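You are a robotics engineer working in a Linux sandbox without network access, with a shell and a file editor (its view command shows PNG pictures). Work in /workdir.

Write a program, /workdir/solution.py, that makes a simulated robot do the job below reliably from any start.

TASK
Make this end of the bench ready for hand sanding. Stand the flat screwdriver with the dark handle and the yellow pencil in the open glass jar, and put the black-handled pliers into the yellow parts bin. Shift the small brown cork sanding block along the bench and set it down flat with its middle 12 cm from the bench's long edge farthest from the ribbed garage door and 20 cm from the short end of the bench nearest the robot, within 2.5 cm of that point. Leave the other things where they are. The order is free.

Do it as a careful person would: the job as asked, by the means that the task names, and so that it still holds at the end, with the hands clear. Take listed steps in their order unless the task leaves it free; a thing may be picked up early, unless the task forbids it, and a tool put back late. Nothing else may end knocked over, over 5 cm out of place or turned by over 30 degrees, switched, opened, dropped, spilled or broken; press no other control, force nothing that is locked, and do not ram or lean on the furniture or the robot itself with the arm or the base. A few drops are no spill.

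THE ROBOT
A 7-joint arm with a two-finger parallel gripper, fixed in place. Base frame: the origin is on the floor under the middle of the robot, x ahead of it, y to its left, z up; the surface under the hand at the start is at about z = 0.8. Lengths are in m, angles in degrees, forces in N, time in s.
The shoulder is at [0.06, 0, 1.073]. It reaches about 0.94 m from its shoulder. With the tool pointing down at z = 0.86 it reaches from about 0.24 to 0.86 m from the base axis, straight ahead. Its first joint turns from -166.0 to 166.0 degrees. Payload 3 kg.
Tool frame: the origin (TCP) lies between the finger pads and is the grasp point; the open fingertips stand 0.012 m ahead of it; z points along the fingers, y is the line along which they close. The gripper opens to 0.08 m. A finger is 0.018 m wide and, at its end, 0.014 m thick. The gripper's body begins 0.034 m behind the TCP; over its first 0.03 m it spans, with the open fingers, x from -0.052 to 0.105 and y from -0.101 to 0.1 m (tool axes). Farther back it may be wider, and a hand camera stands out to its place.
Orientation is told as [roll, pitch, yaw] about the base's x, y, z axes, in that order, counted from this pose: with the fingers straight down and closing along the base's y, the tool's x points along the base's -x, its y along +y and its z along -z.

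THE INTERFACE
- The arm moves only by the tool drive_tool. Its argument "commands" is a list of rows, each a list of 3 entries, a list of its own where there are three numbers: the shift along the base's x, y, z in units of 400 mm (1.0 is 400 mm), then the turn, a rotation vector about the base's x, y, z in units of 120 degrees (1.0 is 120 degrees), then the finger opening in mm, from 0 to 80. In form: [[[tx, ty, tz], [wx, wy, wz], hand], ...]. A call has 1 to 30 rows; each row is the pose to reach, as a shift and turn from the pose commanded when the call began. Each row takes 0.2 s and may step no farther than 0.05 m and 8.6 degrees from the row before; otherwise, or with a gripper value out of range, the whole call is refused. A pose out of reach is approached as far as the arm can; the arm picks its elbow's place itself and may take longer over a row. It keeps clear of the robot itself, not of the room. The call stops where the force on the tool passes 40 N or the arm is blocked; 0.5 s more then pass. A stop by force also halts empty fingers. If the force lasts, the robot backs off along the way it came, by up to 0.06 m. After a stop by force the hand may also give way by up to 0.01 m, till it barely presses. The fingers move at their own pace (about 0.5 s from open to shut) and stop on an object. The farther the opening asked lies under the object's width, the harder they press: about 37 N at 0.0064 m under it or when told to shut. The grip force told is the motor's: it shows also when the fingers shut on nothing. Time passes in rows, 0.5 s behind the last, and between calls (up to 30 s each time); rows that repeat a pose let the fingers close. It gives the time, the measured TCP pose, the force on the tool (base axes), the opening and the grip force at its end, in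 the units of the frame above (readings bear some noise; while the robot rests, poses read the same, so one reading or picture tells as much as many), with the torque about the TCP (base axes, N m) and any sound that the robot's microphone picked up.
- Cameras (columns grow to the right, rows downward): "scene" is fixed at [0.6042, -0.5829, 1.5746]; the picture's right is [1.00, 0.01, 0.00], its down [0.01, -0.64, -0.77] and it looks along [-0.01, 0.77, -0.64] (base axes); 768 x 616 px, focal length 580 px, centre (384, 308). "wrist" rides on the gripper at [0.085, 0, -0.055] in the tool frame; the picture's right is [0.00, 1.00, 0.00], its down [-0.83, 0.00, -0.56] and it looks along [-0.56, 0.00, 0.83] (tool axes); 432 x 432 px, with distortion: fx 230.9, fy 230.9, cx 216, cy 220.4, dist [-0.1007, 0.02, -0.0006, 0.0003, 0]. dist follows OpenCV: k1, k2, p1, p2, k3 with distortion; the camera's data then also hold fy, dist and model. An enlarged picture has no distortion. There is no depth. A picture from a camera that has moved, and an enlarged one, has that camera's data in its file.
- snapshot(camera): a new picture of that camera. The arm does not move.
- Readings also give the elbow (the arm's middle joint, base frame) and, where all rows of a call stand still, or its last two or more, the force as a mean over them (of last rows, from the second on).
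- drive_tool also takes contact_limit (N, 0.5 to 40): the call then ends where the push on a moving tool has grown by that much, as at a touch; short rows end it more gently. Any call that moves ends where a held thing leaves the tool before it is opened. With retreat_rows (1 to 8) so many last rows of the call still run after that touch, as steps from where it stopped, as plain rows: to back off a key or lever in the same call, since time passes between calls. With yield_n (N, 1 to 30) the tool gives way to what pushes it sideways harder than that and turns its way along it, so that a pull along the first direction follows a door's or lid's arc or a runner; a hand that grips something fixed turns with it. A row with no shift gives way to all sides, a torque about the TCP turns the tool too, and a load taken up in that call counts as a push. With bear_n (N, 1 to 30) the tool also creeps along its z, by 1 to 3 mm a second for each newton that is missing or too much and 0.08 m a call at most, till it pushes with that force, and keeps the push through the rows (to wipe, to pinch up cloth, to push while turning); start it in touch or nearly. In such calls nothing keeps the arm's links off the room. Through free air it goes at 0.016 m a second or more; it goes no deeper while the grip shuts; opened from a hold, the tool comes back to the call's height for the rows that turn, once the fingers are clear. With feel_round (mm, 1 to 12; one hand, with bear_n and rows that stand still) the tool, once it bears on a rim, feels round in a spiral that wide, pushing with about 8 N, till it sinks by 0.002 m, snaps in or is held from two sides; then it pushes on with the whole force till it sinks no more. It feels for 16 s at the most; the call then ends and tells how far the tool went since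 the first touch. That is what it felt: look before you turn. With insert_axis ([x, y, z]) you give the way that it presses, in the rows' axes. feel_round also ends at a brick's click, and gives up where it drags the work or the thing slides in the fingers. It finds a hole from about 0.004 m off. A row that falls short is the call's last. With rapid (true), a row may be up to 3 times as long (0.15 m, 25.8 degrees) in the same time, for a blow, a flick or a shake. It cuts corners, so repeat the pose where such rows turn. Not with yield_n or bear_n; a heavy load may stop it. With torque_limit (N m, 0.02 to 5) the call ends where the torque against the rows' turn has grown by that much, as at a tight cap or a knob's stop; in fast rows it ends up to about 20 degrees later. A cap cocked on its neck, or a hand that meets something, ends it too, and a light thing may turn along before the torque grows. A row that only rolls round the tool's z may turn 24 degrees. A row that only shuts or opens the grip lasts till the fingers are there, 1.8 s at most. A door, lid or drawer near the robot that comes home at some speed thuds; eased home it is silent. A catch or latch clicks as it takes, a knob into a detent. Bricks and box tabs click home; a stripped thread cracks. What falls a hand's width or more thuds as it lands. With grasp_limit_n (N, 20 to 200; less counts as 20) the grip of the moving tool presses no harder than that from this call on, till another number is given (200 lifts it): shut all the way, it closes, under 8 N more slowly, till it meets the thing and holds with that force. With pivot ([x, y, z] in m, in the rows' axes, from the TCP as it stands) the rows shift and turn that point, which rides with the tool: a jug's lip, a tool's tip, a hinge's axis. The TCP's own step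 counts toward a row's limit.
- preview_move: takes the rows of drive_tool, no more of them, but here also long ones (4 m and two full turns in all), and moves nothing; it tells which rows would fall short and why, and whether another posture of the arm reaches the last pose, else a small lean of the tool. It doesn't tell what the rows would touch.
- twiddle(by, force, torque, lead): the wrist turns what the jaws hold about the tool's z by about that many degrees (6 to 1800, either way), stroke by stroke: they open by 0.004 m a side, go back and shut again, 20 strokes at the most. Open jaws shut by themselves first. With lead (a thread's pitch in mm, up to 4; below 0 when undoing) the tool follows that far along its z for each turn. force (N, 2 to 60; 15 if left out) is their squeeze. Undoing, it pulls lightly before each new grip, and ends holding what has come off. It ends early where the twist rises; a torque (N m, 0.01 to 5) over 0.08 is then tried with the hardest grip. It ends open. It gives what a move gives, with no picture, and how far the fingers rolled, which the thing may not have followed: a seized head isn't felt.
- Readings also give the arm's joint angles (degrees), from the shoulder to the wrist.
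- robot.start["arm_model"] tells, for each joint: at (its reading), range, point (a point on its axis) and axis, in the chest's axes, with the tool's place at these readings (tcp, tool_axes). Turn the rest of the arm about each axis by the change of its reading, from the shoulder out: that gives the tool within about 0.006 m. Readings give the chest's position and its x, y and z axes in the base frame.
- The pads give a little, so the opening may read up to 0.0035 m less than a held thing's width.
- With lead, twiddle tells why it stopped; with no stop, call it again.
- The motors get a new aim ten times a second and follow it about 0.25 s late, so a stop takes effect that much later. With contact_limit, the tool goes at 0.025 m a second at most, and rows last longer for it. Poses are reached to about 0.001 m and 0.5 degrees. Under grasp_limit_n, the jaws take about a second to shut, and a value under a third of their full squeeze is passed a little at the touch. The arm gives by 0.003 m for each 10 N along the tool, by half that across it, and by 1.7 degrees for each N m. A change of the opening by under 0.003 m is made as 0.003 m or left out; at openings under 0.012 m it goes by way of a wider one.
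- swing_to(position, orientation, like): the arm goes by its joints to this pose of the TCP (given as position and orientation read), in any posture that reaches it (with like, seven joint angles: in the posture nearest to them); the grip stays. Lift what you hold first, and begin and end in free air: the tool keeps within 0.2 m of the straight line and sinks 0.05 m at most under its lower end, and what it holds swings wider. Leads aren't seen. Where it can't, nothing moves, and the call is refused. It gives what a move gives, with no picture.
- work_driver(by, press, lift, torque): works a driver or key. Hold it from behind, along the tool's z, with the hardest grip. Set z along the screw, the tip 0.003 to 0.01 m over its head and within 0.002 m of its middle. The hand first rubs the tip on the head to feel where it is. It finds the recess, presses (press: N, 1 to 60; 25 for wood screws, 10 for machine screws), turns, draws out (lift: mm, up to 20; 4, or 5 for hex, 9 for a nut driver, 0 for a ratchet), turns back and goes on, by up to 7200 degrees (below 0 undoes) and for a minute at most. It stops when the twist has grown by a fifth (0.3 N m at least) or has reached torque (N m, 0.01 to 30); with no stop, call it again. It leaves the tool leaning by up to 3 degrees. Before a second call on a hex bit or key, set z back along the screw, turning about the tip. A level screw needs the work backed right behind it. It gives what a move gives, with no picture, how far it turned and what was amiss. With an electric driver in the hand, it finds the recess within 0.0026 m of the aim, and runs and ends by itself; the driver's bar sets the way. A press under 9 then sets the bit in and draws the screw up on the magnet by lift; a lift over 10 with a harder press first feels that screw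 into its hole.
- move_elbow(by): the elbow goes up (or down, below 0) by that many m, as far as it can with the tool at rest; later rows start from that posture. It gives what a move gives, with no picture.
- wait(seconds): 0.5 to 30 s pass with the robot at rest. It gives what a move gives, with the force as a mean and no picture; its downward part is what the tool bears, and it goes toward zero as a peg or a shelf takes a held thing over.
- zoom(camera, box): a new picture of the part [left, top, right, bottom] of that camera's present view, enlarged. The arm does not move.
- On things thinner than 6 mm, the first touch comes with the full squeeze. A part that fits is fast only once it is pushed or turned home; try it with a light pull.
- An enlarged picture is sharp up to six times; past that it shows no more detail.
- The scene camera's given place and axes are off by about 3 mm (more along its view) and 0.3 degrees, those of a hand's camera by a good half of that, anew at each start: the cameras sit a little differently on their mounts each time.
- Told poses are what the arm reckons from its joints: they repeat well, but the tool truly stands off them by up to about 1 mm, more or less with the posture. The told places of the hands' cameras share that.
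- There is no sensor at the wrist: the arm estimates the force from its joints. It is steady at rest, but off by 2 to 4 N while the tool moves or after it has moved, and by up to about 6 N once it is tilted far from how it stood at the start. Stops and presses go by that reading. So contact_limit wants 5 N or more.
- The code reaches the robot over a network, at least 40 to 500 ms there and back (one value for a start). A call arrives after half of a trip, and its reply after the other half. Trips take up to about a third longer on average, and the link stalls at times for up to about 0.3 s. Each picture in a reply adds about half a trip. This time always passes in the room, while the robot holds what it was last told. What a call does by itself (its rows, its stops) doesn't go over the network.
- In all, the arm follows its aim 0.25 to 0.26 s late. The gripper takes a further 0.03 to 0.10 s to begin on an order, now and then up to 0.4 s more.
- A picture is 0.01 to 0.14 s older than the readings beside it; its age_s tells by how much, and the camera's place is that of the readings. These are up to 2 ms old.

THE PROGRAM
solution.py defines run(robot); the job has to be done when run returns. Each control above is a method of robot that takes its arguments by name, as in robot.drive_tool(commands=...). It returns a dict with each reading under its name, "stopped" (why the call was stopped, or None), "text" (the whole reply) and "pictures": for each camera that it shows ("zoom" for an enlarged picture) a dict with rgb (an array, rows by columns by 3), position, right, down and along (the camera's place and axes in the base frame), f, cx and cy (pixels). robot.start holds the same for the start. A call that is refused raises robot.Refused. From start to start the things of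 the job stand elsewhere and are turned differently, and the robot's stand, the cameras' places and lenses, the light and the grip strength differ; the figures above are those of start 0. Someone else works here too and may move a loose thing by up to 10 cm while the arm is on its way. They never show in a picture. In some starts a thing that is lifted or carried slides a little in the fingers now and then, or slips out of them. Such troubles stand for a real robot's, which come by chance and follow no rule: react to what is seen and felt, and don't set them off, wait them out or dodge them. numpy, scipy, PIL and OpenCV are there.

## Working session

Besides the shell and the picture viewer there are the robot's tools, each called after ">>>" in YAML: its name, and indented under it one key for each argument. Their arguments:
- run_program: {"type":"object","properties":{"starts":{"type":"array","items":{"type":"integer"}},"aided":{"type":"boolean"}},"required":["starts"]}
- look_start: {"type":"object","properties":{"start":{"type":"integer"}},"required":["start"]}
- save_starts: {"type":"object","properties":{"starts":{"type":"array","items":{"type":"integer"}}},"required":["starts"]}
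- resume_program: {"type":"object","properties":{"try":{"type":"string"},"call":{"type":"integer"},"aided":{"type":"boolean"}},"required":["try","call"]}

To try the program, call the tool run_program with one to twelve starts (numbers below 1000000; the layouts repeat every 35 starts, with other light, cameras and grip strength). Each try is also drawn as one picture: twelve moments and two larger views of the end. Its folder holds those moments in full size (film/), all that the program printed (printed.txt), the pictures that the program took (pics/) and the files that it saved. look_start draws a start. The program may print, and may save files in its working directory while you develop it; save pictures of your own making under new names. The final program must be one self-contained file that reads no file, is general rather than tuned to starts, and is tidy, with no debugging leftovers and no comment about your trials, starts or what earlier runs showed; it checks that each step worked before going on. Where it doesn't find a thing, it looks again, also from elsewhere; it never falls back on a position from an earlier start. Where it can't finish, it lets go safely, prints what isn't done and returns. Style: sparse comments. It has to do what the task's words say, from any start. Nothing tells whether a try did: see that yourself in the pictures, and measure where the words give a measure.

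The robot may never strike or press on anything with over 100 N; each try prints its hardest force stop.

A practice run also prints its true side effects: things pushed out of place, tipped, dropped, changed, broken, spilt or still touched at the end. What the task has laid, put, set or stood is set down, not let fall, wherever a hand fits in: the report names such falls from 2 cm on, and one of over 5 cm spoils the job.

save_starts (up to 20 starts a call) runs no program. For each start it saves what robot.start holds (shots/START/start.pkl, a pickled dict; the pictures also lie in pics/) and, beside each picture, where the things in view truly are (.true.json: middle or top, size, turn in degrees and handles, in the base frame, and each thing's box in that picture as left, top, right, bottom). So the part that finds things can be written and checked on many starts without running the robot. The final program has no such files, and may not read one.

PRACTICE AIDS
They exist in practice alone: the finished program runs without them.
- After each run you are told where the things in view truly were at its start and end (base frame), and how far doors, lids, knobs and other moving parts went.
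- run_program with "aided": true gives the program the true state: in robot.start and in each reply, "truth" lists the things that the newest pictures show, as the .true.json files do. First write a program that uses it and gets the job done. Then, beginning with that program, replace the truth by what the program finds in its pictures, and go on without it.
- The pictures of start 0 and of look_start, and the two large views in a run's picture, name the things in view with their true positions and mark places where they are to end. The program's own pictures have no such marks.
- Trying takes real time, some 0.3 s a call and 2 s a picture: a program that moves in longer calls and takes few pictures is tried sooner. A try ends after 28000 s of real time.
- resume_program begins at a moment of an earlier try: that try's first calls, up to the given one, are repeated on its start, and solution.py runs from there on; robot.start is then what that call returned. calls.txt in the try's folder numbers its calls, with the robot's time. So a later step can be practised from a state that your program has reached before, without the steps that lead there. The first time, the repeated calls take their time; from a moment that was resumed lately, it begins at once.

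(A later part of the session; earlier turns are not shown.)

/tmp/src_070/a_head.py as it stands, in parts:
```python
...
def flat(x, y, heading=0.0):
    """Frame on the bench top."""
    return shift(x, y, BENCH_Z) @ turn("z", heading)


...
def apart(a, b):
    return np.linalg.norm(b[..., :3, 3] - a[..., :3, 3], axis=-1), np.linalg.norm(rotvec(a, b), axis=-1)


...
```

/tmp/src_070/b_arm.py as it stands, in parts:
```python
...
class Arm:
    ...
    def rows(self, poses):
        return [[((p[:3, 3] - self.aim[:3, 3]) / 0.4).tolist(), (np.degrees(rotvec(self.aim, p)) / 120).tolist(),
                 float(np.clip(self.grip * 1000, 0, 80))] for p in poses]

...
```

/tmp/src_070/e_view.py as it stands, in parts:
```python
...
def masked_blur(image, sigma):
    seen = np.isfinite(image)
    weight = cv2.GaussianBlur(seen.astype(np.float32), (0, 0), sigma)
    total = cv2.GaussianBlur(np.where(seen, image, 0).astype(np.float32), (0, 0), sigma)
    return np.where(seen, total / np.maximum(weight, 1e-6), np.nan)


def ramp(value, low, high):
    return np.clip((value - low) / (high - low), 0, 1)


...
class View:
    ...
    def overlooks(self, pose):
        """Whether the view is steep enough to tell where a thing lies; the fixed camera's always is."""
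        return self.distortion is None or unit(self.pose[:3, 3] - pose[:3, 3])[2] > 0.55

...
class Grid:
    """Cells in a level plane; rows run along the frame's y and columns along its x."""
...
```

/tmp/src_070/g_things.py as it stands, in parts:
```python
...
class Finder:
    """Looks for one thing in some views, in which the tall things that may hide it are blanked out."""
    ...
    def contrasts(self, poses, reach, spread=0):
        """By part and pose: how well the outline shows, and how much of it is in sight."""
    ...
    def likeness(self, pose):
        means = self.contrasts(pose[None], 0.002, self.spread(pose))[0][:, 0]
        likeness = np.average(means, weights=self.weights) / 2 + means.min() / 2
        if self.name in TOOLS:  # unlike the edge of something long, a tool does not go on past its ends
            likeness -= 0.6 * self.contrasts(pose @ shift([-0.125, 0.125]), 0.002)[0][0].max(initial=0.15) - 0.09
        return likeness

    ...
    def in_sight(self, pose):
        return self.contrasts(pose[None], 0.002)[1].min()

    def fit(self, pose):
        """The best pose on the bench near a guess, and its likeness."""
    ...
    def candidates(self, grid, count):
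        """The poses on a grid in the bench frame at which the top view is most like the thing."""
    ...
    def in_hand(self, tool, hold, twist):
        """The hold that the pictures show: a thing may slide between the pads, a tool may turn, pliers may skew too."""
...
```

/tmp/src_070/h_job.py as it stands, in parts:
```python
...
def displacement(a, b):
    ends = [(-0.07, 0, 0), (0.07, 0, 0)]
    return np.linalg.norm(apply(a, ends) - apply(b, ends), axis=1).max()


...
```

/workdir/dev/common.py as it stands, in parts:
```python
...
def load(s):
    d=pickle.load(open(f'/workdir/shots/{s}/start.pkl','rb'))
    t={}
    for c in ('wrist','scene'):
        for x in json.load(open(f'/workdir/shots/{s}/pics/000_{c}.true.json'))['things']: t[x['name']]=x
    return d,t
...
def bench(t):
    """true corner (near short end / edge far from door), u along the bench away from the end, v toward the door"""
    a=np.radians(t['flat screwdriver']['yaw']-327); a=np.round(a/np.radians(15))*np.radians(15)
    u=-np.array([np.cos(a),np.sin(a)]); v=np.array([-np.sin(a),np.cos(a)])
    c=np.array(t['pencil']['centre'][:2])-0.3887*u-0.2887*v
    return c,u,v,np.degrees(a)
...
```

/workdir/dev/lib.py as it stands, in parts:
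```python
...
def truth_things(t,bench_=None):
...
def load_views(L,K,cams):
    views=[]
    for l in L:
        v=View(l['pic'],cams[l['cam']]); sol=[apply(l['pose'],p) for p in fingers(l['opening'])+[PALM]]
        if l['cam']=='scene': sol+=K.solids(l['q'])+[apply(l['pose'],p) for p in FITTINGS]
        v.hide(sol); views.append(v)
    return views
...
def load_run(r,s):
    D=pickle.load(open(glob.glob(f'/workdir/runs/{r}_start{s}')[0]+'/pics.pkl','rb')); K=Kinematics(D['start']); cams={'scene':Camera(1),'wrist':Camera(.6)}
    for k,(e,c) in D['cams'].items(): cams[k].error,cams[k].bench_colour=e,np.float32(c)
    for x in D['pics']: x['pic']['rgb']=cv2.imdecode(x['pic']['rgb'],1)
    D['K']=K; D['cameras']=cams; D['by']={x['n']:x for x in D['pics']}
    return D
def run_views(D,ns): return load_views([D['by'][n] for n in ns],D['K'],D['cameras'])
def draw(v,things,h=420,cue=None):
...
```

```bash
cd /workdir/dev; cat > p219.py <<'E'
from lib import *
D=load_run('072',219)
ns=[x['n'] for x in D['pics'] if not x['things']]
print(ns)
V=run_views(D,ns)
S=D['states'][0]
th={'block':flat(.411,.932,np.radians(-13)),'block true':flat(.1,.386,0),'bin':S['things']['bin']}
ims=[draw(v,th,h=380) for v in V[:10]]
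W=max(i.shape[1] for i in ims)
ims=[np.pad(i,((0,0),(0,W-i.shape[1]),(0,0))) for i in ims]
while len(ims)%4: ims.append(np.zeros_like(ims[0]))
cv2.imwrite('/workdir/v.png',np.vstack([np.hstack(ims[i:i+4]) for i in range(0,len(ims),4)])[...,::-1])
F=Finder('block',V,{k:S['things'][k] for k in('bin','sander')})
for k in('block','block true'):
    p=th[k]; print(k,F.fit(p)[1],F.in_sight(p),[np.round(Finder('block',[v],{k:S['things'][k] for k in('bin','sander')}).contrasts(p[None],.002),2).ravel().tolist() for v in V])
E
python p219.py; cat ../src/e_view.py
```

```text
[2, 4, 5, 7, 8, 10, 11, 13, 14]
block 0.5727423626443614 0.9951219512195122 [[0.0, 0.0], [0.0, 0.0], [0.5, 0.57], [0.0, 0.0], [0.0, 0.0], [0.0, 0.0], [0.55, 0.42], [0.0, 0.0], [0.0, 0.0]]
block true 0.5022833463113128 2.5123449994916554 [[0.22, 0.43], [0.0, 0.0], [0.0, 0.0], [0.26, 0.52], [0.0, 0.0], [0.0, 0.0], [0.0, 0.0], [0.32, 0.36], [0.62, 1.2]]

# ---------------------------------------------------------------- pictures

def lookup(image, pixels, border=np.nan):
    """Bilinear values at picture coordinates of any shape."""
    count = pixels.size // 2
    padded = np.full((-(-count // 1024) * 1024, 2), -9, np.float32)
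    padded[:count] = np.nan_to_num(pixels.reshape(-1, 2) - 0.5, nan=-9)
    values = cv2.remap(image, padded.reshape(-1, 1024, 2), None, cv2.INTER_LINEAR, borderValue=(border,) * 4)
    return values.reshape((-1,) + image.shape[2:])[:count].reshape(pixels.shape[:-1] + image.shape[2:])


def masked_blur(image, sigma):
    seen = np.isfinite(image)
    weight = cv2.GaussianBlur(seen.astype(np.float32), (0, 0), sigma)
    total = cv2.GaussianBlur(np.where(seen, image, 0).astype(np.float32), (0, 0), sigma)
    return np.where(seen, total / np.maximum(weight, 1e-6), np.nan)


def ramp(value, low, high):
    return np.clip((value - low) / (high - low), 0, 1)


class Camera:
    """What is learnt about one camera: how it truly sits on its mount, and how the bench looks in it."""

    def __init__(self, spread):
        self.spread = spread * np.array([0.003, 0.003, 0.004, 0.005, 0.005, 0.005])
        self.error = np.zeros(6)
        self.bench_colour = np.array([0.34, 0.14], np.float32)

    @staticmethod
    def correction(error):
        return frame(Rotation.from_rotvec(error[3:]).as_matrix(), error[:3])


class View:
    def __init__(self, picture, camera):
        self.camera = camera
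        self.told = frame(np.array([picture[k] for k in ("right", "down", "along")]).T, picture["position"])
        self.told[:3, :3] = Rotation.from_matrix(self.told[:3, :3]).as_matrix()
        self.focal, self.centre = picture["f"], np.array([picture["cx"], picture["cy"]])
        self.distortion = picture.get("dist")
        self.rgb = np.asarray(picture["rgb"], np.uint8)
        self.size = np.array(self.rgb.shape[1::-1])
        self.light = np.log(cv2.GaussianBlur(self.rgb.sum(2, np.float32) + 12, (0, 0), 0.5))

    @property
    def pose(self):
        return self.told @ Camera.correction(self.camera.error)

    def project(self, points):
        pose = self.pose.astype(np.float32)
        local = (np.asarray(points, np.float32) - pose[:3, 3]) @ pose[:3, :3]
        xy = local[..., :2] / np.where(local[..., 2:] > 0.005, local[..., 2:], np.nan)
        if self.distortion is not None:
            k1, k2, p1, p2, _ = np.asarray(self.distortion, np.float32)
            x, y = xy[..., 0], xy[..., 1]
            r2 = np.minimum(x * x + y * y, 4)
            gain = 1 + k1 * r2 + k2 * r2 * r2
            xy = np.stack([x * gain + 2 * p1 * x * y + p2 * (r2 + 2 * x * x),
                           y * gain + 2 * p2 * x * y + p1 * (r2 + 2 * y * y)], -1)
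        return xy * np.float32(self.focal) + self.centre.astype(np.float32)

    def covered(self, solids, grow=0):
        """The pixels that convex solids, given by their points, cover."""
        mask = np.zeros(self.light.shape, np.uint8)
        for points in solids:
            pixels = self.project(points)
            pixels = pixels[np.isfinite(pixels).all(1)].clip(-2e4, 2e4)
            if len(pixels) > 2:
                cv2.fillConvexPoly(mask, cv2.convexHull(pixels.astype(np.int32)), 1)
        return cv2.dilate(mask, np.ones((2 * grow + 1,) * 2, np.uint8)) > 0

    def hide(self, solids):
        self.light[self.covered(solids, 3)] = np.nan

    def colour(self, sigma):
        """Yellowness and redness, which change little with the light."""
        r, g, b = np.moveaxis(cv2.GaussianBlur(self.rgb + np.float32(4), (0, 0), sigma), -1, 0)
        return np.stack([np.log((r + g) / (2 * b)), np.log(r / g)], -1)

    def cue(self, name, solids=()):
        """A picture that is about 1 higher on a material than on the bench, with the solids blanked out."""
        sigma = 0.6 if name in ("dark", "steel", "pencil", "gold") else 1.3
        yellow, red = np.moveaxis(self.colour(sigma) - self.camera.bench_colour, -1, 0)
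        image = {
            "dark": lambda: -self.light - 2.2 * np.minimum(yellow, 0.3),
            "steel": lambda: ramp(-yellow, -0.05, 0.15),
            "pencil": lambda: ramp(yellow, 0.04, 0.32) * ramp(red, 0.42, 0.28),
            "gold": lambda: np.minimum(yellow, 0.7) * 2,
            "cork": lambda: (ramp(red, 0.055, 0.11) * ramp(red, 0.26, 0.2) * ramp(yellow - 3 * red, 0.12, 0.0)
                             * ramp(yellow, 0.08, 0.16)),
            "plastic": lambda: ramp(yellow - 1.5 * np.maximum(red, 0), 0.15, 0.4),
            "glass": lambda: ramp(0.35 * yellow - red, 0.02, 0.075) * ramp(yellow, 0.3, 0.15),
            "rust": lambda: ramp(red - 0.5 * yellow, 0.05, 0.14),
            "grey": lambda: ramp(-yellow, 0.03, 0.16),
        }[name]()
        image[np.isnan(self.light) | self.covered(solids)] = np.nan
        return image

    def sample(self, image, points):
        return lookup(image, self.project(points))

    def sharpness(self, points):
        """Pixels per millimetre, capped where more is of no use."""
        return np.minimum(self.focal / 1000 / np.linalg.norm(points - self.pose[:3, 3], axis=-1), 1.2)

    def overlooks(self, pose):
        """Whether the view is steep enough to tell where a thing lies; the fixed camera's always is."""
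        return self.distortion is None or unit(self.pose[:3, 3] - pose[:3, 3])[2] > 0.55

    def sees(self, points):
        return np.isfinite(self.sample(self.light, points))


class Grid:
    """Cells in a level plane; rows run along the frame's y and columns along its x."""

    def __init__(self, pose, xs, ys, cell):
        self.pose, self.cell = pose, cell
        self.xs, self.ys = np.arange(*xs, cell), np.arange(*ys, cell)
        x, y = np.meshgrid(self.xs, self.ys)
        self.points = apply(pose, np.stack([x, y, np.zeros_like(x)], -1)).astype(np.float32)

    def index(self, points):
        local = apply(np.linalg.inv(self.pose), points)
        return (local[..., :2] - [self.xs[0], self.ys[0]]) / self.cell

    def texture(self, view):
        sigma = 0.4 * self.cell * view.focal / (view.pose[2, 3] - BENCH_Z + 0.2)
        light = masked_blur(view.sample(masked_blur(view.light, sigma), self.points), 0.6)
        return np.clip(light - masked_blur(light, 4), -0.25, 0.25)


def polish(score, pose, moves, steps, rounds):
    """Pattern search; moves turns rows of offsets into transforms of the pose."""
    offsets = np.stack(combos(*[(0, -1, 1) if step else (0,) for step in steps]), 1) * steps
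    for size in rounds:
        for _ in range(6):
            poses = moves(pose, offsets * size)
            best = np.argmax(score(poses, size))
            pose = poses[best]
            if best == 0:
                break
    return pose


def slide(pose, offsets):
    """Move a pose over the bench, along and across its own heading."""
    level = shift(*pose[:3, 3]) @ turn("z", heading(pose))
    return level @ shift(offsets[:, 0], offsets[:, 1]) @ turn("z", offsets[:, 2]) @ np.linalg.inv(level) @ pose
```

View /workdir/v.png

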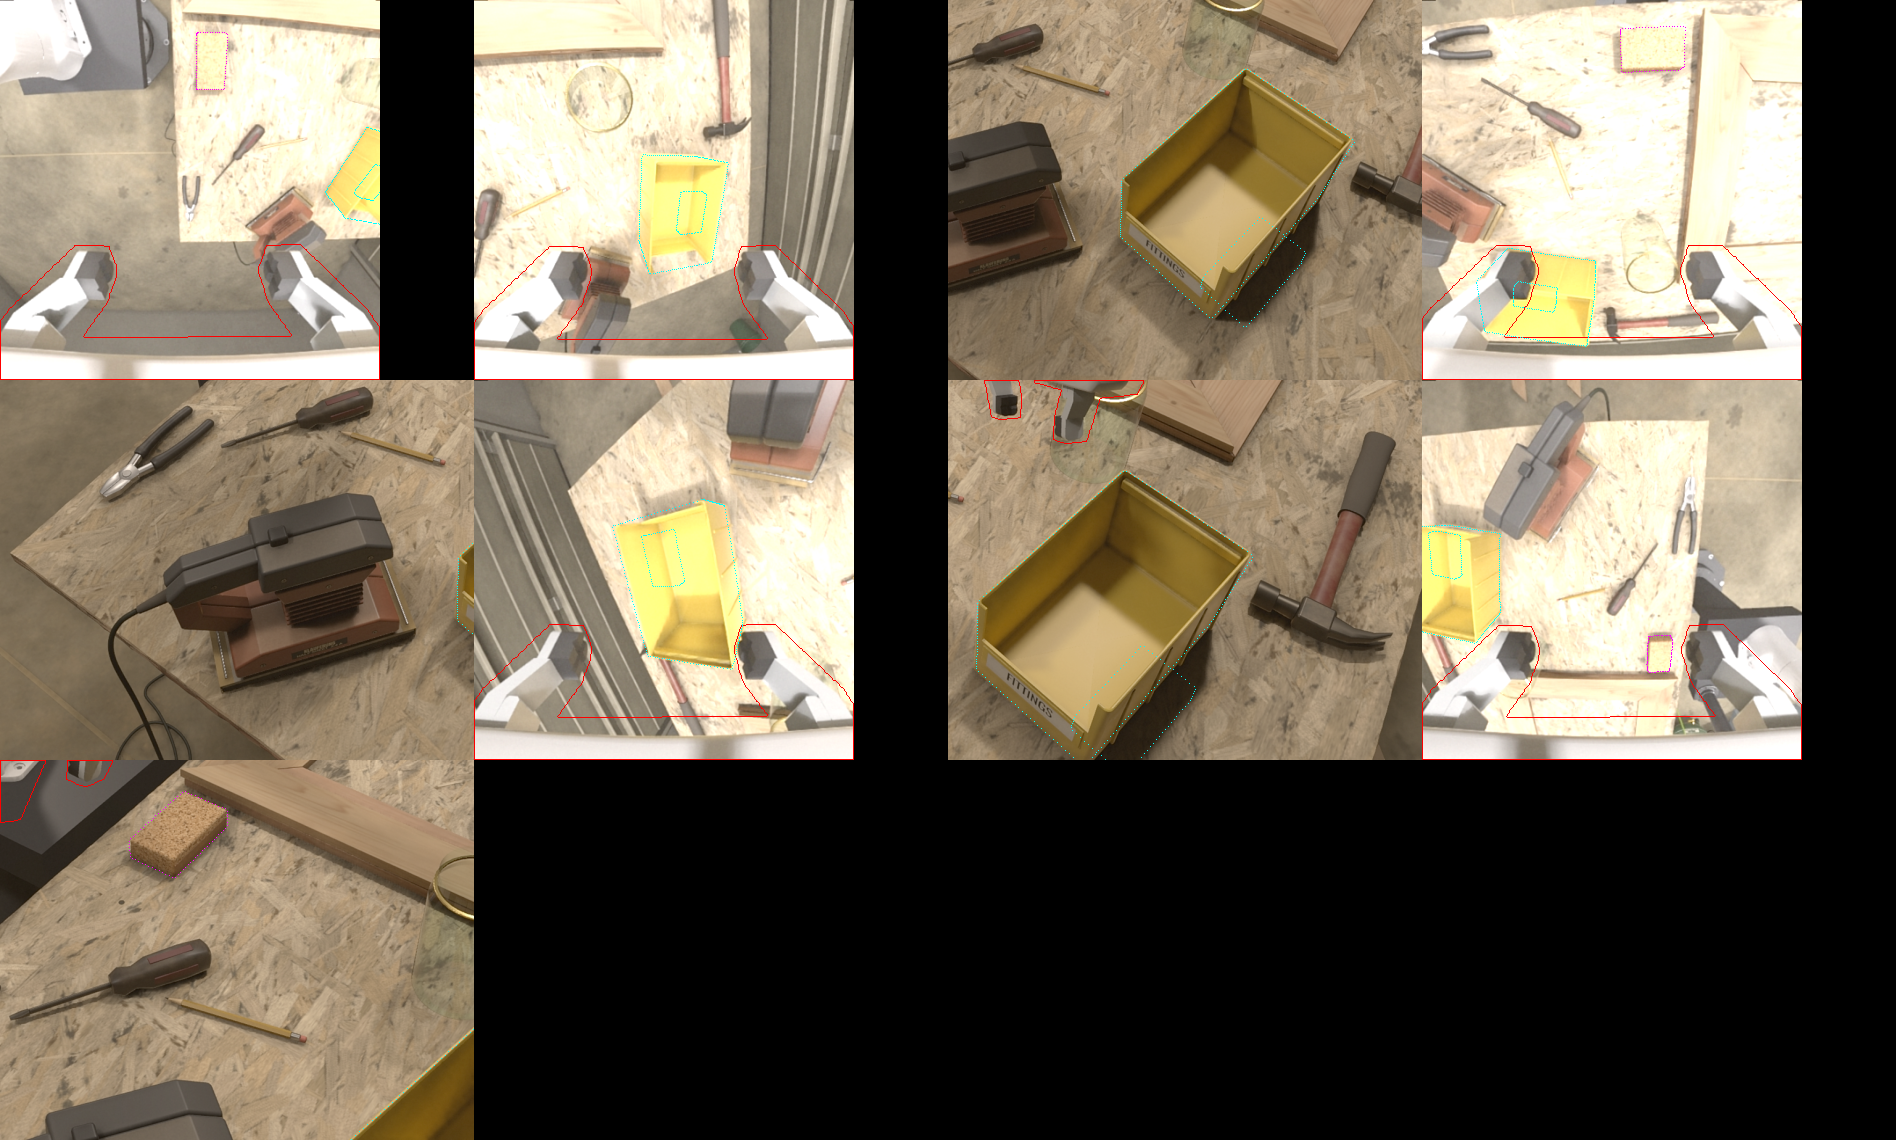

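```bash
cd /workdir/dev; nproc; cat > cork.py <<'E'
import sys
from lib import *
part=int(sys.argv[1])
base=View.cue
MODE=[None]
def cue(self,name,solids=()):
    im=base(self,name,solids)
    if name=='cork' and MODE[0]:
        kind,th=MODE[0]
        rel=masked_blur(self.light,1.3)-np.nanmedian(self.light)
        if kind=='nan': im[rel<-th]=np.nan
        else: im=im*ramp(rel,-th-.15,-th+.15)
    return im
View.cue=cue
dirs=[d for d in sorted(glob.glob('/workdir/runs/0[1-9]*_start*')) if os.path.exists(d+'/pics.pkl')]
seen={}
for d in dirs:
    s=int(d.split('start')[1]); r=d.split('/')[-1][:3]
    if int(r)>=11: seen.setdefault(s,[]).append(r)
for s in sorted(seen,reverse=True)[part::2]:
    for r in seen[s][::-1]:
        try: D=load_run(r,s)
        except Exception as e: continue
        P=[x for x in D['pics'] if not x['things']]
        if len(P)>=9 and D.get('bench') is not None and P[0]['n']<4 and P[0]['pose'][2,3]>1.1: break
    else: continue
    V=load_views(P[:10],D['K'],D['cameras']); t=load(s%35)[1]; T=truth_things(t,bench(t))
    out=[]
    for m in (None,('nan',.8),('mul',.8),('mul',.55)):
        MODE[0]=m
        F=Finder('block',V,{k:T[k] for k in('bin','sander') if k in T})
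        tr=F.fit(T['block'])
        grid=Grid(D['bench'],(-.1,.9),(-.5,.5),.004)
        fs=[F.fit(g) for g in F.candidates(grid,8) if apart(g,T['block'])[0]>.07]
        fs=[f for f in fs if apart(f[0],T['block'])[0]>.07]
        f=max(fs,key=lambda f:f[1])
        out.append(f"{tr[1]:.2f}/{f[1]:.2f} e{1000*apart(tr[0],T['block'])[0]:.0f}"+(f" {f[0][:2,3].round(2)}" if m is None else ''))
    print(s,r,' | '.join(out),flush=True)
E
(OMP_NUM_THREADS=1 timeout 560 python cork.py 0 > /tmp/cork0.txt 2>&1 &  OMP_NUM_THREADS=1 timeout 560 python cork.py 1 > /tmp/cork1.txt 2>&1; wait); cat /tmp/cork0.txt /tmp/cork1.txt | sort -n
```

```text
2
    f=max(fs,key=lambda f:f[1])
    f=max(fs,key=lambda f:f[1])
  File "/workdir/dev/cork.py", line 36, in <module>
  File "/workdir/dev/cork.py", line 36, in <module>
Traceback (most recent call last):
Traceback (most recent call last):
ValueError: max() iterable argument is empty
ValueError: max() iterable argument is empty
159 036 0.85/0.13 e1 [1.06 0.2 ] | 0.86/0.12 e1 | 0.83/0.10 e1 | 0.65/0.07 e1
163 034 0.79/0.08 e0 [0.08 0.79] | 0.86/0.12 e0 | 0.60/0.08 e1 | 0.52/0.07 e1
169 034 0.86/0.20 e2 [1.01 0.38] | 0.85/0.21 e2 | 0.74/0.17 e2 | 0.53/0.15 e1
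170 042 0.74/0.17 e2 [ 0.88 -0.14] | 0.84/0.12 e1 | 0.67/0.12 e1 | 0.59/0.05 e1
172 034 0.73/0.19 e1 [0.8  0.29] | 0.79/0.13 e0 | 0.60/0.09 e0 | 0.56/0.07 e1
174 034 0.74/0.25 e3 [0.82 0.29] | 0.81/0.18 e3 | 0.65/0.14 e2 | 0.54/0.06 e2
179 054 0.82/0.30 e1 [0.35 0.91] | 0.87/0.19 e1 | 0.64/0.06 e0 | 0.52/0.04 e0
190 069 0.75/0.21 e1 [0.48 0.67] | 0.84/0.20 e0 | 0.70/0.20 e1 | 0.56/0.03 e1
191 069 0.87/0.19 e2 [0.57 0.1 ] | 0.86/0.18 e2 | 0.84/0.18 e2 | 0.69/0.07 e1
198 069 0.71/0.24 e2 [0.1  0.42] | 0.74/0.24 e2 | 0.68/0.22 e1 | 0.57/0.13 e1
219 072 0.51/0.59 e2 [0.4  0.93] | 0.48/0.20 e3 | 0.42/0.16 e3 | 0.33/0.11 e3
```

```bash
cd /workdir/dev; sed -i "s/f=max(fs,key=lambda f:f\[1\])/f=max(fs,key=lambda f:f[1],default=(np.eye(4),0))/; s/(None,('nan',.8),('mul',.8),('mul',.55))/(None,('nan',1.0),('nan',.8),('nan',.6))/" cork.py
(OMP_NUM_THREADS=1 timeout 570 python cork.py 0 > /tmp/cork0.txt 2>&1 &  OMP_NUM_THREADS=1 timeout 570 python cork.py 1 > /tmp/cork1.txt 2>&1; wait); cat /tmp/cork0.txt /tmp/cork1.txt | sort -n
```

```text
35 011 0.79/0.23 e2 [0.27 0.2 ] | 0.79/0.23 e2 | 0.79/0.23 e1 | 0.79/0.05 e0
39 011 0.78/0.30 e2 [0.35 0.91] | 0.90/0.28 e3 | 0.91/0.24 e3 | 0.88/0.10 e3
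41 011 0.72/0.26 e2 [0.24 1.02] | 0.79/0.26 e1 | 0.86/0.23 e1 | 0.86/0.14 e0
44 011 0.78/0.00 e1 [0. 0.] | 0.78/0.00 e1 | 0.80/0.00 e0 | 0.79/0.08 e1
51 011 0.71/0.32 e2 [ 0.77 -0.12] | 0.71/0.22 e2 | 0.70/0.16 e2 | 0.74/0.11 e2
66 011 0.86/0.33 e1 [0.49 0.95] | 0.87/0.14 e1 | 0.87/0.29 e1 | 0.84/0.00 e1
70 012 0.75/0.22 e1 [0.41 0.43] | 0.74/0.00 e0 | 0.83/0.00 e1 | 0.82/0.00 e0
71 012 0.74/0.07 e1 [0.08 0.67] | 0.83/0.11 e0 | 0.84/0.07 e0 | 0.83/0.07 e1
72 012 0.76/0.24 e2 [0.35 0.84] | 0.82/0.24 e2 | 0.82/0.11 e2 | 0.80/0.10 e2
73 012 0.78/0.27 e1 [0.37 0.25] | 0.80/0.39 e1 | 0.84/0.19 e1 | 0.81/0.10 e1
74 013 0.92/0.12 e1 [0.55 0.88] | 0.92/0.12 e1 | 0.93/0.09 e1 | 0.93/0.11 e2
75 012 0.75/0.26 e1 [1.06 0.21] | 0.81/0.16 e0 | 0.86/0.10 e1 | 0.86/0.05 e2
76 013 0.88/0.21 e1 [0.08 1.02] | 0.87/0.20 e1 | 0.87/0.18 e1 | 0.85/0.10 e1
77 013 0.78/0.30 e2 [0.81 0.56] | 0.78/0.19 e1 | 0.80/0.11 e1 | 0.78/0.08 e1
78 012 0.44/0.12 e15 [ 0.72 -0.17] | 0.80/0.15 e1 | 0.85/0.11 e1 | 0.84/0.07 e0
79 012 0.74/0.00 e2 [0. 0.] | 0.76/0.00 e2 | 0.79/0.00 e1 | 0.79/0.12 e2
80 012 0.74/0.22 e1 [0.98 0.24] | 0.85/0.11 e0 | 0.89/0.17 e1 | 0.89/0.07 e1
81 012 0.77/0.32 e2 [0.52 0.36] | 0.78/0.31 e1 | 0.84/0.28 e1 | 0.83/0.22 e1
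82 013 0.84/0.25 e1 [ 0.95 -0.49] | 0.84/0.21 e1 | 0.85/0.16 e0 | 0.84/0.11 e0
83 013 0.76/0.00 e1 [0. 0.] | 0.75/0.00 e1 | 0.75/0.19 e1 | 0.75/0.17 e1
84 013 0.64/0.00 e2 [0. 0.] | 0.66/0.00 e2 | 0.75/0.00 e2 | 0.75/0.10 e1
85 013 0.87/0.10 e1 [0.8  0.65] | 0.87/0.10 e1 | 0.87/0.12 e1 | 0.82/0.11 e2
86 013 0.85/0.14 e1 [ 0.87 -0.25] | 0.85/0.16 e1 | 0.86/0.07 e0 | 0.83/0.11 e1
87 014 0.73/0.25 e3 [0.6  0.85] | 0.82/0.20 e2 | 0.84/0.11 e2 | 0.85/0.08 e1
88 013 0.87/0.26 e1 [0.16 0.24] | 0.88/0.26 e1 | 0.88/0.00 e1 | 0.88/0.00 e1
89 013 0.83/0.29 e1 [0.78 0.52] | 0.83/0.28 e1 | 0.83/0.25 e1 | 0.80/0.15 e0
90 013 0.75/0.26 e1 [0.52 0.7 ] | 0.83/0.17 e1 | 0.82/0.00 e2 | 0.82/0.00 e2
91 014 0.72/0.30 e1 [0.69 0.36] | 0.76/0.26 e0 | 0.78/0.20 e0 | 0.77/0.09 e0
92 017 0.77/0.28 e1 [0.94 0.42] | 0.86/0.27 e0 | 0.86/0.26 e1 | 0.85/0.20 e1
93 017 0.77/0.26 e1 [0.05 0.8 ] | 0.81/0.26 e1 | 0.87/0.25 e1 | 0.87/0.13 e1
94 017 0.69/0.00 e1 [0. 0.] | 0.74/0.00 e1 | 0.74/0.00 e1 | 0.74/0.10 e1
95 017 0.66/0.21 e1 [0.27 0.75] | 0.70/0.21 e1 | 0.69/0.20 e1 | 0.70/0.10 e1
96 022 0.85/0.31 e0 [0.53 0.9 ] | 0.85/0.18 e0 | 0.86/0.00 e1 | 0.84/0.00 e0
97 022 0.75/0.20 e1 [0.77 0.41] | 0.82/0.09 e1 | 0.84/0.05 e2 | 0.85/0.03 e2
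98 017 0.89/0.09 e1 [0.18 0.96] | 0.89/0.09 e1 | 0.87/0.09 e1 | 0.86/0.11 e1
99 017 0.80/0.18 e2 [0.98 0.35] | 0.85/0.18 e2 | 0.86/0.18 e2 | 0.86/0.08 e2
100 017 0.75/0.08 e1 [ 0.84 -0.15] | 0.80/0.08 e0 | 0.81/0.07 e1 | 0.82/0.05 e1
101 017 0.65/0.22 e3 [0.76 0.46] | 0.78/0.00 e3 | 0.80/0.00 e3 | 0.77/0.00 e4
102 042 0.80/0.26 e3 [0.33 0.31] | 0.83/0.27 e2 | 0.84/0.12 e2 | 0.84/0.11 e1
103 026 0.85/0.12 e1 [0.73 0.41] | 0.85/0.11 e1 | 0.83/0.12 e1 | 0.81/0.12 e1
104 023 0.79/0.26 e1 [0.34 0.3 ] | 0.84/0.27 e1 | 0.84/0.26 e0 | 0.83/0.13 e1
105 027 0.72/0.28 e1 [0.51 0.43] | 0.72/0.28 e1 | 0.70/0.29 e1 | 0.70/0.00 e1
106 023 0.80/0.24 e2 [0.09 0.54] | 0.80/0.24 e2 | 0.81/0.21 e2 | 0.77/0.16 e2
107 023 0.71/0.27 e3 [0.36 0.84] | 0.74/0.27 e3 | 0.80/0.28 e3 | 0.81/0.11 e3
108 026 0.88/0.27 e1 [0.48 0.36] | 0.88/0.09 e1 | 0.88/0.07 e1 | 0.87/0.05 e0
109 023 0.60/0.31 e2 [0.75 0.38] | 0.75/0.26 e1 | 0.79/0.05 e1 | 0.78/0.03 e1
110 023 0.73/0.31 e1 [1.09 0.18] | 0.76/0.22 e1 | 0.82/0.17 e2 | 0.82/0.13 e2
111 027 0.85/0.14 e1 [0.29 1.01] | 0.85/0.14 e1 | 0.85/0.13 e1 | 0.84/0.11 e1
112 023 0.82/0.14 e2 [0.32 0.8 ] | 0.82/0.14 e2 | 0.82/0.07 e2 | 0.79/0.05 e2
113 026 0.83/0.28 e1 [0.82 0.46] | 0.83/0.24 e1 | 0.78/0.14 e0 | 0.78/0.08 e1
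114 027 0.79/0.00 e2 [0. 0.] | 0.80/0.00 e2 | 0.78/0.17 e2 | 0.78/0.08 e2
115 027 0.91/0.25 e1 [0.57 0.5 ] | 0.92/0.24 e1 | 0.91/0.20 e1 | 0.91/0.03 e1
116 029 0.89/0.26 e0 [0.55 0.39] | 0.90/0.26 e0 | 0.89/0.27 e0 | 0.88/0.25 e0
117 029 0.83/0.16 e1 [ 0.95 -0.54] | 0.84/0.12 e0 | 0.83/0.13 e0 | 0.79/0.09 e2
118 028 0.70/0.20 e1 [0.64 0.5 ] | 0.85/0.20 e2 | 0.86/0.19 e1 | 0.84/0.09 e2
119 028 0.76/0.00 e2 [0. 0.] | 0.79/0.00 e2 | 0.80/0.00 e2 | 0.80/0.12 e2
120 028 0.76/0.15 e2 [0.74 0.59] | 0.85/0.18 e1 | 0.85/0.12 e1 | 0.84/0.07 e1
121 029 0.78/0.24 e2 [ 0.81 -0.16] | 0.82/0.23 e1 | 0.84/0.21 e1 | 0.83/0.05 e0
122 028 0.82/0.00 e1 [0. 0.] | 0.84/0.00 e1 | 0.81/0.00 e1 | 0.78/0.05 e1
123 028 0.80/0.29 e2 [0.33 0.48] | 0.80/0.25 e2 | 0.80/0.23 e2 | 0.80/0.09 e1
124 028 0.76/0.24 e1 [1.05 0.14] | 0.83/0.19 e1 | 0.83/0.16 e1 | 0.80/0.12 e2
125 028 0.70/0.19 e1 [0.49 0.72] | 0.76/0.05 e1 | 0.83/0.11 e0 | 0.83/0.07 e1
126 028 0.78/0.26 e1 [0.74 0.35] | 0.84/0.29 e1 | 0.84/0.10 e1 | 0.84/0.07 e1
127 028 0.75/0.25 e1 [0.66 0.62] | 0.75/0.25 e1 | 0.76/0.05 e1 | 0.75/0.14 e1
134 042 0.81/0.28 e2 [0.71 0.73] | 0.86/0.28 e2 | 0.85/0.16 e2 | 0.84/0.07 e2
135 042 0.71/0.36 e3 [ 0.9  -0.15] | 0.79/0.23 e3 | 0.79/0.25 e3 | 0.79/0.14 e4
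137 042 0.81/0.30 e1 [0.8  0.35] | 0.83/0.26 e1 | 0.80/0.23 e1 | 0.83/0.04 e1
140 036 0.80/0.33 e2 [0.56 0.57] | 0.80/0.33 e2 | 0.85/0.32 e1 | 0.85/0.18 e1
141 042 0.80/0.27 e0 [0.08 0.38] | 0.83/0.18 e1 | 0.84/0.11 e1 | 0.82/0.13 e1
145 034 0.79/0.26 e1 [0.99 0.3 ] | 0.83/0.21 e1 | 0.86/0.13 e1 | 0.86/0.12 e1
146 045 0.72/0.27 e1 [0.3  1.01] | 0.72/0.25 e1 | 0.72/0.22 e1 | 0.70/0.15 e1
147 042 0.82/0.14 e2 [0.32 0.82] | 0.79/0.14 e2 | 0.80/0.11 e2 | 0.79/0.06 e1
149 034 0.73/0.21 e2 [0.   0.85] | 0.81/0.21 e2 | 0.87/0.16 e0 | 0.88/0.10 e1
150 036 0.89/0.05 e1 [0.46 0.36] | 0.91/0.21 e1 | 0.91/0.18 e1 | 0.91/0.03 e1
151 034 0.73/0.40 e3 [0.61 0.45] | 0.74/0.40 e2 | 0.86/0.40 e1 | 0.87/0.40 e2
153 034 0.67/0.27 e1 [0.63 0.5 ] | 0.80/0.28 e1 | 0.81/0.28 e2 | 0.83/0.14 e1
154 034 0.75/0.00 e2 [0. 0.] | 0.78/0.00 e2 | 0.80/0.00 e1 | 0.81/0.12 e0
155 036 0.83/0.23 e1 [0.8  0.65] | 0.82/0.20 e1 | 0.84/0.14 e1 | 0.82/0.06 e1
159 036 0.85/0.13 e1 [1.06 0.2 ] | 0.86/0.10 e1 | 0.86/0.12 e1 | 0.81/0.06 e2
160 034 0.81/0.28 e1 [0.48 0.67] | 0.81/0.22 e1 | 0.81/0.17 e1 | 0.81/0.17 e1
163 034 0.79/0.08 e0 [0.08 0.79] | 0.84/0.08 e0 | 0.86/0.12 e0 | 0.86/0.12 e0
169 034 0.86/0.20 e2 [1.01 0.38] | 0.86/0.20 e2 | 0.85/0.21 e2 | 0.82/0.14 e2
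170 042 0.74/0.17 e2 [ 0.88 -0.14] | 0.81/0.21 e1 | 0.84/0.12 e1 | 0.84/0.04 e1
172 034 0.73/0.19 e1 [0.8  0.29] | 0.78/0.19 e1 | 0.79/0.13 e0 | 0.80/0.08 e1
174 034 0.74/0.25 e3 [0.82 0.29] | 0.80/0.24 e3 | 0.81/0.18 e3 | 0.81/0.06 e2
179 054 0.82/0.30 e1 [0.35 0.91] | 0.86/0.29 e0 | 0.87/0.19 e1 | 0.86/0.06 e0
190 069 0.75/0.21 e1 [0.48 0.67] | 0.76/0.21 e1 | 0.84/0.20 e0 | 0.83/0.09 e1
191 069 0.87/0.19 e2 [0.57 0.1 ] | 0.87/0.19 e2 | 0.86/0.18 e2 | 0.85/0.07 e1
198 069 0.71/0.24 e2 [0.1  0.42] | 0.73/0.24 e2 | 0.74/0.24 e2 | 0.82/0.15 e1
219 072 0.51/0.59 e2 [0.4  0.93] | 0.51/0.25 e3 | 0.48/0.20 e3 | 0.42/0.00 e3
```

```bash
cd /workdir/dev; cat > cork2.py <<'E'
import sys
from lib import *
part=int(sys.argv[1])
base=View.cue
MODE=[None]
def cue(self,name,solids=()):
    im=base(self,name,solids)
    if name=='cork' and MODE[0]:
        im[masked_blur(self.light,1.3)<np.nanmedian(self.light)-MODE[0]]=np.nan
    return im
View.cue=cue
dirs=[d for d in sorted(glob.glob('/workdir/runs/0[1-9]*_start*')) if os.path.exists(d+'/pics.pkl')]
seen={}
for d in dirs:
    s=int(d.split('start')[1]); r=d.split('/')[-1][:3]
    if int(r)>=17: seen.setdefault(s,[]).append(r)
for s in sorted(seen,reverse=True)[part::2]:
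    for r in seen[s][::-1]:
        try: D=load_run(r,s)
        except Exception as e: continue
        if any(x['held'] and x['held'][0]=='block' for x in D['pics']): break
    else: continue
    P=D['pics']; rows=[]; hand=[]
    k0=min(k for k,x in enumerate(P) if x['held'] and x['held'][0]=='block')
    for k in range(max(0,k0-8),len(P)-1):
        a,b=P[k],P[k+1]
        if a['cam']!='wrist' or b['cam']!='scene' or b['n']!=a['n']+1: continue
        V=load_views([a,b],D['K'],D['cameras'])
        if a['held'] and a['held'][0]=='block':
            o=[]
            for m in (None,.7):
                MODE[0]=m; h=Finder('block',V,{}).in_hand(a['pose'],a['held'][1],0); o.append(1000*displacement(np.linalg.inv(h),np.linalg.inv(a['held'][1])))
            hand.append('%.0f/%.0f'%tuple(o))
        elif 'block' in a['things'] and not a['held']:
            o=[]
            for m in (None,.7):
                MODE[0]=m; F=Finder('block',[v for v in V if v.overlooks(a['things']['block'])],a['things']); p,l=F.fit(a['things']['block']); o.append((p,l,F.in_sight(p)))
            rows.append(f"{o[0][1]:.2f}>{o[1][1]:.2f}s{o[1][2]:.1f}d{1000*displacement(o[0][0],o[1][0]):.0f}")
    print(s,r,' '.join(rows[:7]),'| hand',' '.join(hand[:4]),flush=True)
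E
(OMP_NUM_THREADS=1 timeout 570 python cork2.py 0 > /tmp/cork0.txt 2>&1 &  OMP_NUM_THREADS=1 timeout 570 python cork2.py 1 > /tmp/cork1.txt 2>&1; wait); cat /tmp/cork0.txt /tmp/cork1.txt | sort -n
```

```text
92 017 0.66>0.82s0.8d2 0.78>0.87s1.6d1 0.74>0.85s1.2d2 0.60>0.68s0.7d2 0.90>0.89s1.5d0 | hand 0/0 0/0
93 017 0.69>0.81s0.8d1 0.77>0.88s1.7d1 0.84>0.90s1.7d1 0.78>0.76s0.7d2 0.74>0.87s1.7d1 | hand 0/0 0/0
94 017 0.55>0.69s0.3d1 0.74>0.82s1.5d2 0.80>0.89s1.5d2 0.78>0.73s0.5d1 0.77>0.87s1.7d0 | hand 0/0 0/0
95 017 0.01>0.00s2.0d18 0.83>0.86s1.4d1 0.87>0.89s1.4d1 0.31>0.66s0.4d33 0.89>0.89s1.7d0 | hand 0/0 0/0
96 022 0.85>0.81s0.6d1 0.89>0.86s1.4d1 0.73>0.85s0.9d1 0.73>0.64s0.3d2 0.90>0.90s2.1d0 | hand 0/0 0/0
97 022 0.73>0.73s0.4d3 0.81>0.88s1.6d2 0.72>0.85s1.2d1 0.53>0.63s0.6d2 0.83>0.90s1.5d1 | hand 0/0 0/0
98 017 0.88>0.86s1.0d1 0.88>0.88s1.6d0 0.90>0.90s1.5d1 0.78>0.74s0.5d1 0.89>0.89s2.0d0 | hand 0/0 0/0
99 017 0.85>0.88s1.5d1 0.82>0.88s1.6d1 0.72>0.86s1.2d2 0.72>0.70s0.4d2 0.87>0.87s1.8d1 | hand 0/0 0/0
100 017 0.79>0.35s1.4d10 0.83>0.90s1.7d0 0.84>0.90s1.6d1 0.83>0.80s0.7d1 0.91>0.90s1.7d0 | hand 0/0 0/0
101 017 0.00>0.00s0.0d0 0.49>0.51s1.2d1 0.25>0.00s0.0d19 0.55>0.62s0.2d1 0.90>0.88s1.5d1 | hand 6/0 4/4
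102 042 0.82>0.84s0.9d1 0.85>0.86s1.7d0 0.91>0.89s1.9d0 0.86>0.78s0.6d0 0.82>0.84s0.9d1 0.85>0.87s1.7d1 0.91>0.91s2.0d0 | hand 0/0 0/0
103 026 0.83>0.84s0.8d1 0.87>0.87s1.5d1 0.73>0.74s1.2d1 0.76>0.70s0.4d2 0.89>0.88s1.6d0 | hand 0/0 2/2
104 023 0.69>0.78s0.6d1 0.82>0.82s1.2d1 0.74>0.72s0.7d4 0.24>0.00s0.0d3 0.73>0.86s1.3d1 | hand 0/0 0/0
105 027 0.85>0.83s0.9d1 0.90>0.90s1.8d1 0.92>0.92s1.8d0 0.84>0.77s0.6d0 0.91>0.91s2.1d0 | hand 0/0 0/0
106 023 0.81>0.80s0.6d1 0.81>0.80s1.4d1 0.80>0.82s1.9d0 0.72>0.77s0.6d0 0.72>0.83s1.5d0 | hand 0/0 0/0
107 023 0.59>0.77s0.5d3 0.66>0.83s1.5d4 0.71>0.82s1.7d1 0.38>0.41s0.5d7 0.77>0.81s1.7d0 | hand 0/0 0/0
108 026 0.83>0.83s1.0d1 0.88>0.88s1.9d1 0.79>0.87s1.5d1 0.69>0.40s0.1d7 0.87>0.88s1.6d0 | hand 0/0 0/0
109 023 0.39>0.45s0.1d13 0.66>0.82s1.0d2 0.63>0.82s1.2d3 0.42>0.51s0.3d3 0.84>0.89s1.6d0 | hand 0/0 3/3
110 023 0.62>0.72s0.5d2 0.82>0.89s1.6d1 0.81>0.89s1.4d1 0.54>0.64s0.5d3 0.80>0.90s1.7d1 | hand 0/0 0/0
111 027 0.88>0.83s0.8d1 0.92>0.90s1.7d0 0.86>0.88s1.4d0 0.60>0.69s0.9d1 0.90>0.89s1.9d0 | hand 0/0 0/0
112 023 0.87>0.87s1.2d1 0.79>0.79s1.7d0 0.77>0.77s1.7d0 0.73>0.73s0.9d0 0.87>0.87s2.0d0 | hand 0/0 0/0
113 026 0.83>0.77s0.7d1 0.86>0.88s2.0d2 0.85>0.82s1.4d1 0.43>0.38s0.5d1 0.66>0.64s1.1d1 | hand 0/0 0/0
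114 027 0.75>0.65s0.3d2 0.81>0.86s2.0d2 0.81>0.88s1.7d2 0.83>0.82s0.8d2 0.84>0.84s1.7d0 | hand 0/0 0/0
115 027 0.87>0.85s0.9d1 0.88>0.87s1.8d1 0.91>0.90s1.6d0 0.85>0.83s0.8d0 0.86>0.86s1.8d0 | hand 0/0 0/0
116 029 0.86>0.84s1.0d0 0.85>0.86s1.6d1 0.90>0.89s1.5d0 0.77>0.77s0.5d1 0.90>0.90s2.0d0 | hand 4/3 0/0
117 029 0.74>0.79s0.7d2 0.62>0.71s0.8d1 0.64>0.69s0.8d1 0.45>0.57s0.3d23 0.87>0.88s1.3d0 | hand 0/0 0/0
118 028 0.62>0.82s0.7d2 0.78>0.86s1.5d1 0.73>0.87s1.6d2 0.80>0.78s0.6d1 0.87>0.88s1.7d1 | hand 0/0 0/0
119 028 0.78>0.72s0.4d1 0.75>0.83s1.3d1 0.85>0.86s1.4d2 0.66>0.64s0.3d3 0.89>0.89s2.1d0 | hand 0/0 0/0
120 028 0.78>0.82s0.8d1 0.82>0.88s1.5d1 0.81>0.85s1.1d1 0.73>0.66s0.3d2 0.81>0.87s1.6d2 | hand 0/0 0/0
121 029 0.70>0.83s0.8d2 0.76>0.86s1.6d2 0.85>0.87s1.5d2 0.83>0.81s0.7d2 0.81>0.88s1.6d2 | hand 0/0 0/0
122 028 0.77>0.80s0.6d2 0.75>0.80s1.2d1 0.58>0.61s0.5d2 0.22>0.14s0.4d4 0.86>0.87s1.2d1 | hand 0/0 0/0
123 028 0.71>0.78s0.6d2 0.80>0.85s1.4d1 0.84>0.90s1.7d0 0.80>0.79s0.6d2 0.78>0.89s1.5d1 | hand 0/0 0/0
124 028 0.67>0.81s0.7d1 0.72>0.85s1.2d1 0.79>0.87s1.1d2 0.56>0.66s0.4d1 0.87>0.89s1.4d1 | hand 0/0 0/0
125 028 0.69>0.83s0.8d1 0.77>0.81s1.5d1 0.81>0.88s1.5d2 0.80>0.77s0.6d2 0.65>0.80s1.7d3 | hand 0/0 0/0
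126 028 0.81>0.84s0.9d1 0.86>0.87s1.7d1 0.89>0.88s1.9d1 0.82>0.78s0.7d0 0.87>0.88s1.8d0 | hand 0/0 0/0
127 028 0.49>0.73s0.4d15 0.75>0.88s1.6d2 0.78>0.86s1.1d2 0.36>0.39s0.5d4 0.87>0.90s1.5d1 | hand 0/0 0/2
134 046 0.06>0.06s0.1d0 0.83>0.88s1.7d1 0.69>0.82s1.2d3 0.64>0.21s0.0d25 0.87>0.88s1.5d0 | hand 0/0 0/0
135 042 0.69>0.83s1.2d2 0.73>0.78s1.7d2 0.75>0.80s1.6d2 0.75>0.82s0.9d0 0.64>0.82s0.9d2 0.74>0.78s1.6d2 0.76>0.79s1.5d2 | hand 0/0 0/4
137 042 0.00>0.00s0.0d0 0.73>0.77s1.4d3 0.83>0.80s1.5d1 0.80>0.81s0.7d1 0.81>0.78s0.6d1 0.81>0.78s1.4d1 0.80>0.80s1.5d0 | hand 0/0 0/0
140 036 0.64>0.83s0.7d2 0.67>0.87s1.6d2 0.67>0.85s1.5d3 0.70>0.80s0.7d1 0.61>0.83s0.7d2 0.66>0.88s1.6d3 0.67>0.89s1.6d2 | hand 0/0 12/14 0/0
141 044 0.71>0.80s0.6d1 0.81>0.85s1.3d2 0.87>0.91s1.7d2 0.86>0.78s0.6d1 0.85>0.85s2.0d0 0.87>0.87s1.6d1 0.77>0.86s1.2d0 | hand 0/0 2/2
145 034 0.71>0.83s0.7d1 0.81>0.90s1.7d1 0.85>0.90s1.3d1 0.71>0.75s0.6d3 0.81>0.89s1.5d1 | hand 0/0 0/0
146 045 0.27>0.17s0.0d17 0.78>0.86s1.6d2 0.82>0.82s1.2d0 0.55>0.41s0.5d1 0.74>0.87s1.4d2 0.83>0.83s1.2d0 0.70>0.64s0.3d1 | hand 0/0 0/0
147 042 0.77>0.71s0.4d2 0.83>0.86s1.2d0 0.85>0.90s1.5d0 0.85>0.84s0.8d2 0.70>0.83s0.8d2 0.86>0.86s1.6d1 0.79>0.88s1.7d2 | hand 0/0 0/0 0/0
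149 034 0.71>0.82s0.8d2 0.77>0.89s1.7d2 0.78>0.86s1.4d3 0.60>0.73s0.7d2 0.72>0.89s1.7d2 | hand 0/0 0/0
150 040 0.83>0.86s1.0d1 0.84>0.87s1.8d0 0.87>0.86s1.6d2 0.81>0.80s0.8d0 0.87>0.87s2.0d0 | hand 0/0 0/0
151 034 0.67>0.71s0.7d2 0.78>0.85s1.5d2 0.78>0.87s1.7d0 0.84>0.75s0.8d1 0.76>0.85s1.7d1 | hand 0/0 0/0
153 034 0.62>0.81s0.7d2 0.83>0.81s1.6d1 0.79>0.82s1.3d1 0.63>0.69s0.7d4 0.70>0.87s1.7d2 | hand 0/0 2/2
154 034 0.49>0.16s0.0d11 0.62>0.82s1.0d1 0.69>0.88s1.2d1 0.70>0.78s0.6d0 0.90>0.90s1.8d1 | hand 0/0 0/0
155 039 0.84>0.81s0.8d0 0.80>0.84s1.5d1 0.87>0.88s1.5d0 0.74>0.71s0.6d3 0.80>0.85s1.6d3 | hand 0/0 0/0
159 041 0.87>0.84s0.9d0 0.81>0.84s1.1d0 0.77>0.86s1.1d1 0.64>0.68s0.6d1 0.88>0.90s1.8d1 | hand 0/1 0/2
160 034 0.82>0.83s0.9d1 0.86>0.87s1.7d1 0.90>0.90s1.7d1 0.76>0.76s0.6d0 0.89>0.89s2.0d0 | hand 0/0 0/0
163 034 0.68>0.77s0.6d1 0.76>0.87s1.7d1 0.81>0.91s1.7d1 0.79>0.74s0.5d1 0.84>0.85s1.7d0 | hand 0/0 0/0
169 034 0.84>0.82s0.7d1 0.82>0.87s1.3d1 0.68>0.74s1.1d0 0.62>0.54s0.2d3 0.90>0.90s2.1d0 | hand 0/0 0/2
170 042 0.00>0.00s0.0d0 0.79>0.89s1.7d2 0.77>0.88s1.6d2 0.62>0.80s0.6d2 0.81>0.84s1.1d0 0.75>0.84s1.6d2 0.78>0.84s1.3d2 | hand 0/0 0/0
172 034 0.63>0.77s0.6d1 0.76>0.82s1.4d2 0.80>0.82s1.7d1 0.76>0.75s0.6d1 0.75>0.81s1.6d3 | hand 0/0 0/0
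174 034 0.65>0.67s0.3d2 0.81>0.82s1.1d0 0.69>0.71s0.8d0 0.43>0.00s0.0d17 0.84>0.85s1.5d0 | hand 0/0 0/0
179 056 0.68>0.77s0.6d1 0.82>0.83s1.2d1 0.65>0.84s0.8d1 0.00>0.00s0.0d0 0.88>0.87s1.5d1 | hand 0/0 0/0
190 069 0.72>0.84s0.8d1 0.85>0.84s1.7d0 0.85>0.88s1.5d2 0.82>0.82s0.7d2 0.83>0.88s1.6d1 | hand 0/0 0/0
191 069 0.88>0.89s1.2d0 0.89>0.89s1.7d0 0.91>0.91s1.7d1 0.85>0.82s0.7d0 0.91>0.90s1.7d0 | hand 0/0 0/0
198 069 0.63>0.71s0.5d4 0.76>0.85s1.3d1 0.80>0.89s1.3d2 0.66>0.68s0.4d5 0.70>0.80s1.7d2 | hand 0/0 0/0
```

```bash
cd /workdir/dev; cat > cork3.py <<'E'
from lib import *
base=View.cue
MODE=[None]
def cue(self,name,solids=()):
    im=base(self,name,solids)
    if name=='cork' and MODE[0]:
        im[masked_blur(self.light,1.3)<np.nanmedian(self.light)-MODE[0]]=np.nan
    return im
View.cue=cue
D=load_run('017',100); P=D['pics']
k0=min(k for k,x in enumerate(P) if x['held'] and x['held'][0]=='block')
a,b=P[k0-8],P[k0-7]; V=load_views([a,b],D['K'],D['cameras']); print(a['cam'],b['cam'])
rows=[]
for m in (None,.7,.8,.9,1.0):
    MODE[0]=m; F=Finder('block',[v for v in V if v.overlooks(a['things']['block'])],a['things']); p,l=F.fit(a['things']['block']); print(m,l,F.likeness(a['things']['block']),F.in_sight(p),displacement(p,a['things']['block']))
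    if m in(None,.7): rows.append(np.hstack([draw(v,{'block':p},h=400,cue=c) for v in V for c in (None,'cork')]))
cv2.imwrite('/workdir/v.png',np.vstack(rows)[...,::-1])
E
python cork3.py
```

```text
wrist scene
None 0.7870024234785231 -0.009024378388207443 1.67682101081347 0.08764604841476138
0.7 0.3482577632675248 -0.003847751808280472 1.3542663870707148 0.07966396374260276
0.8 0.34373886182513436 -0.003847751808280472 1.3558641613790923 0.07862167750328032
0.9 0.30679384893226885 -0.005027134583938954 1.409407018186029 0.07407195067722584
1.0 0.8260050801477118 -0.005027134583938954 1.4426938224665236 0.08745939481326086
```

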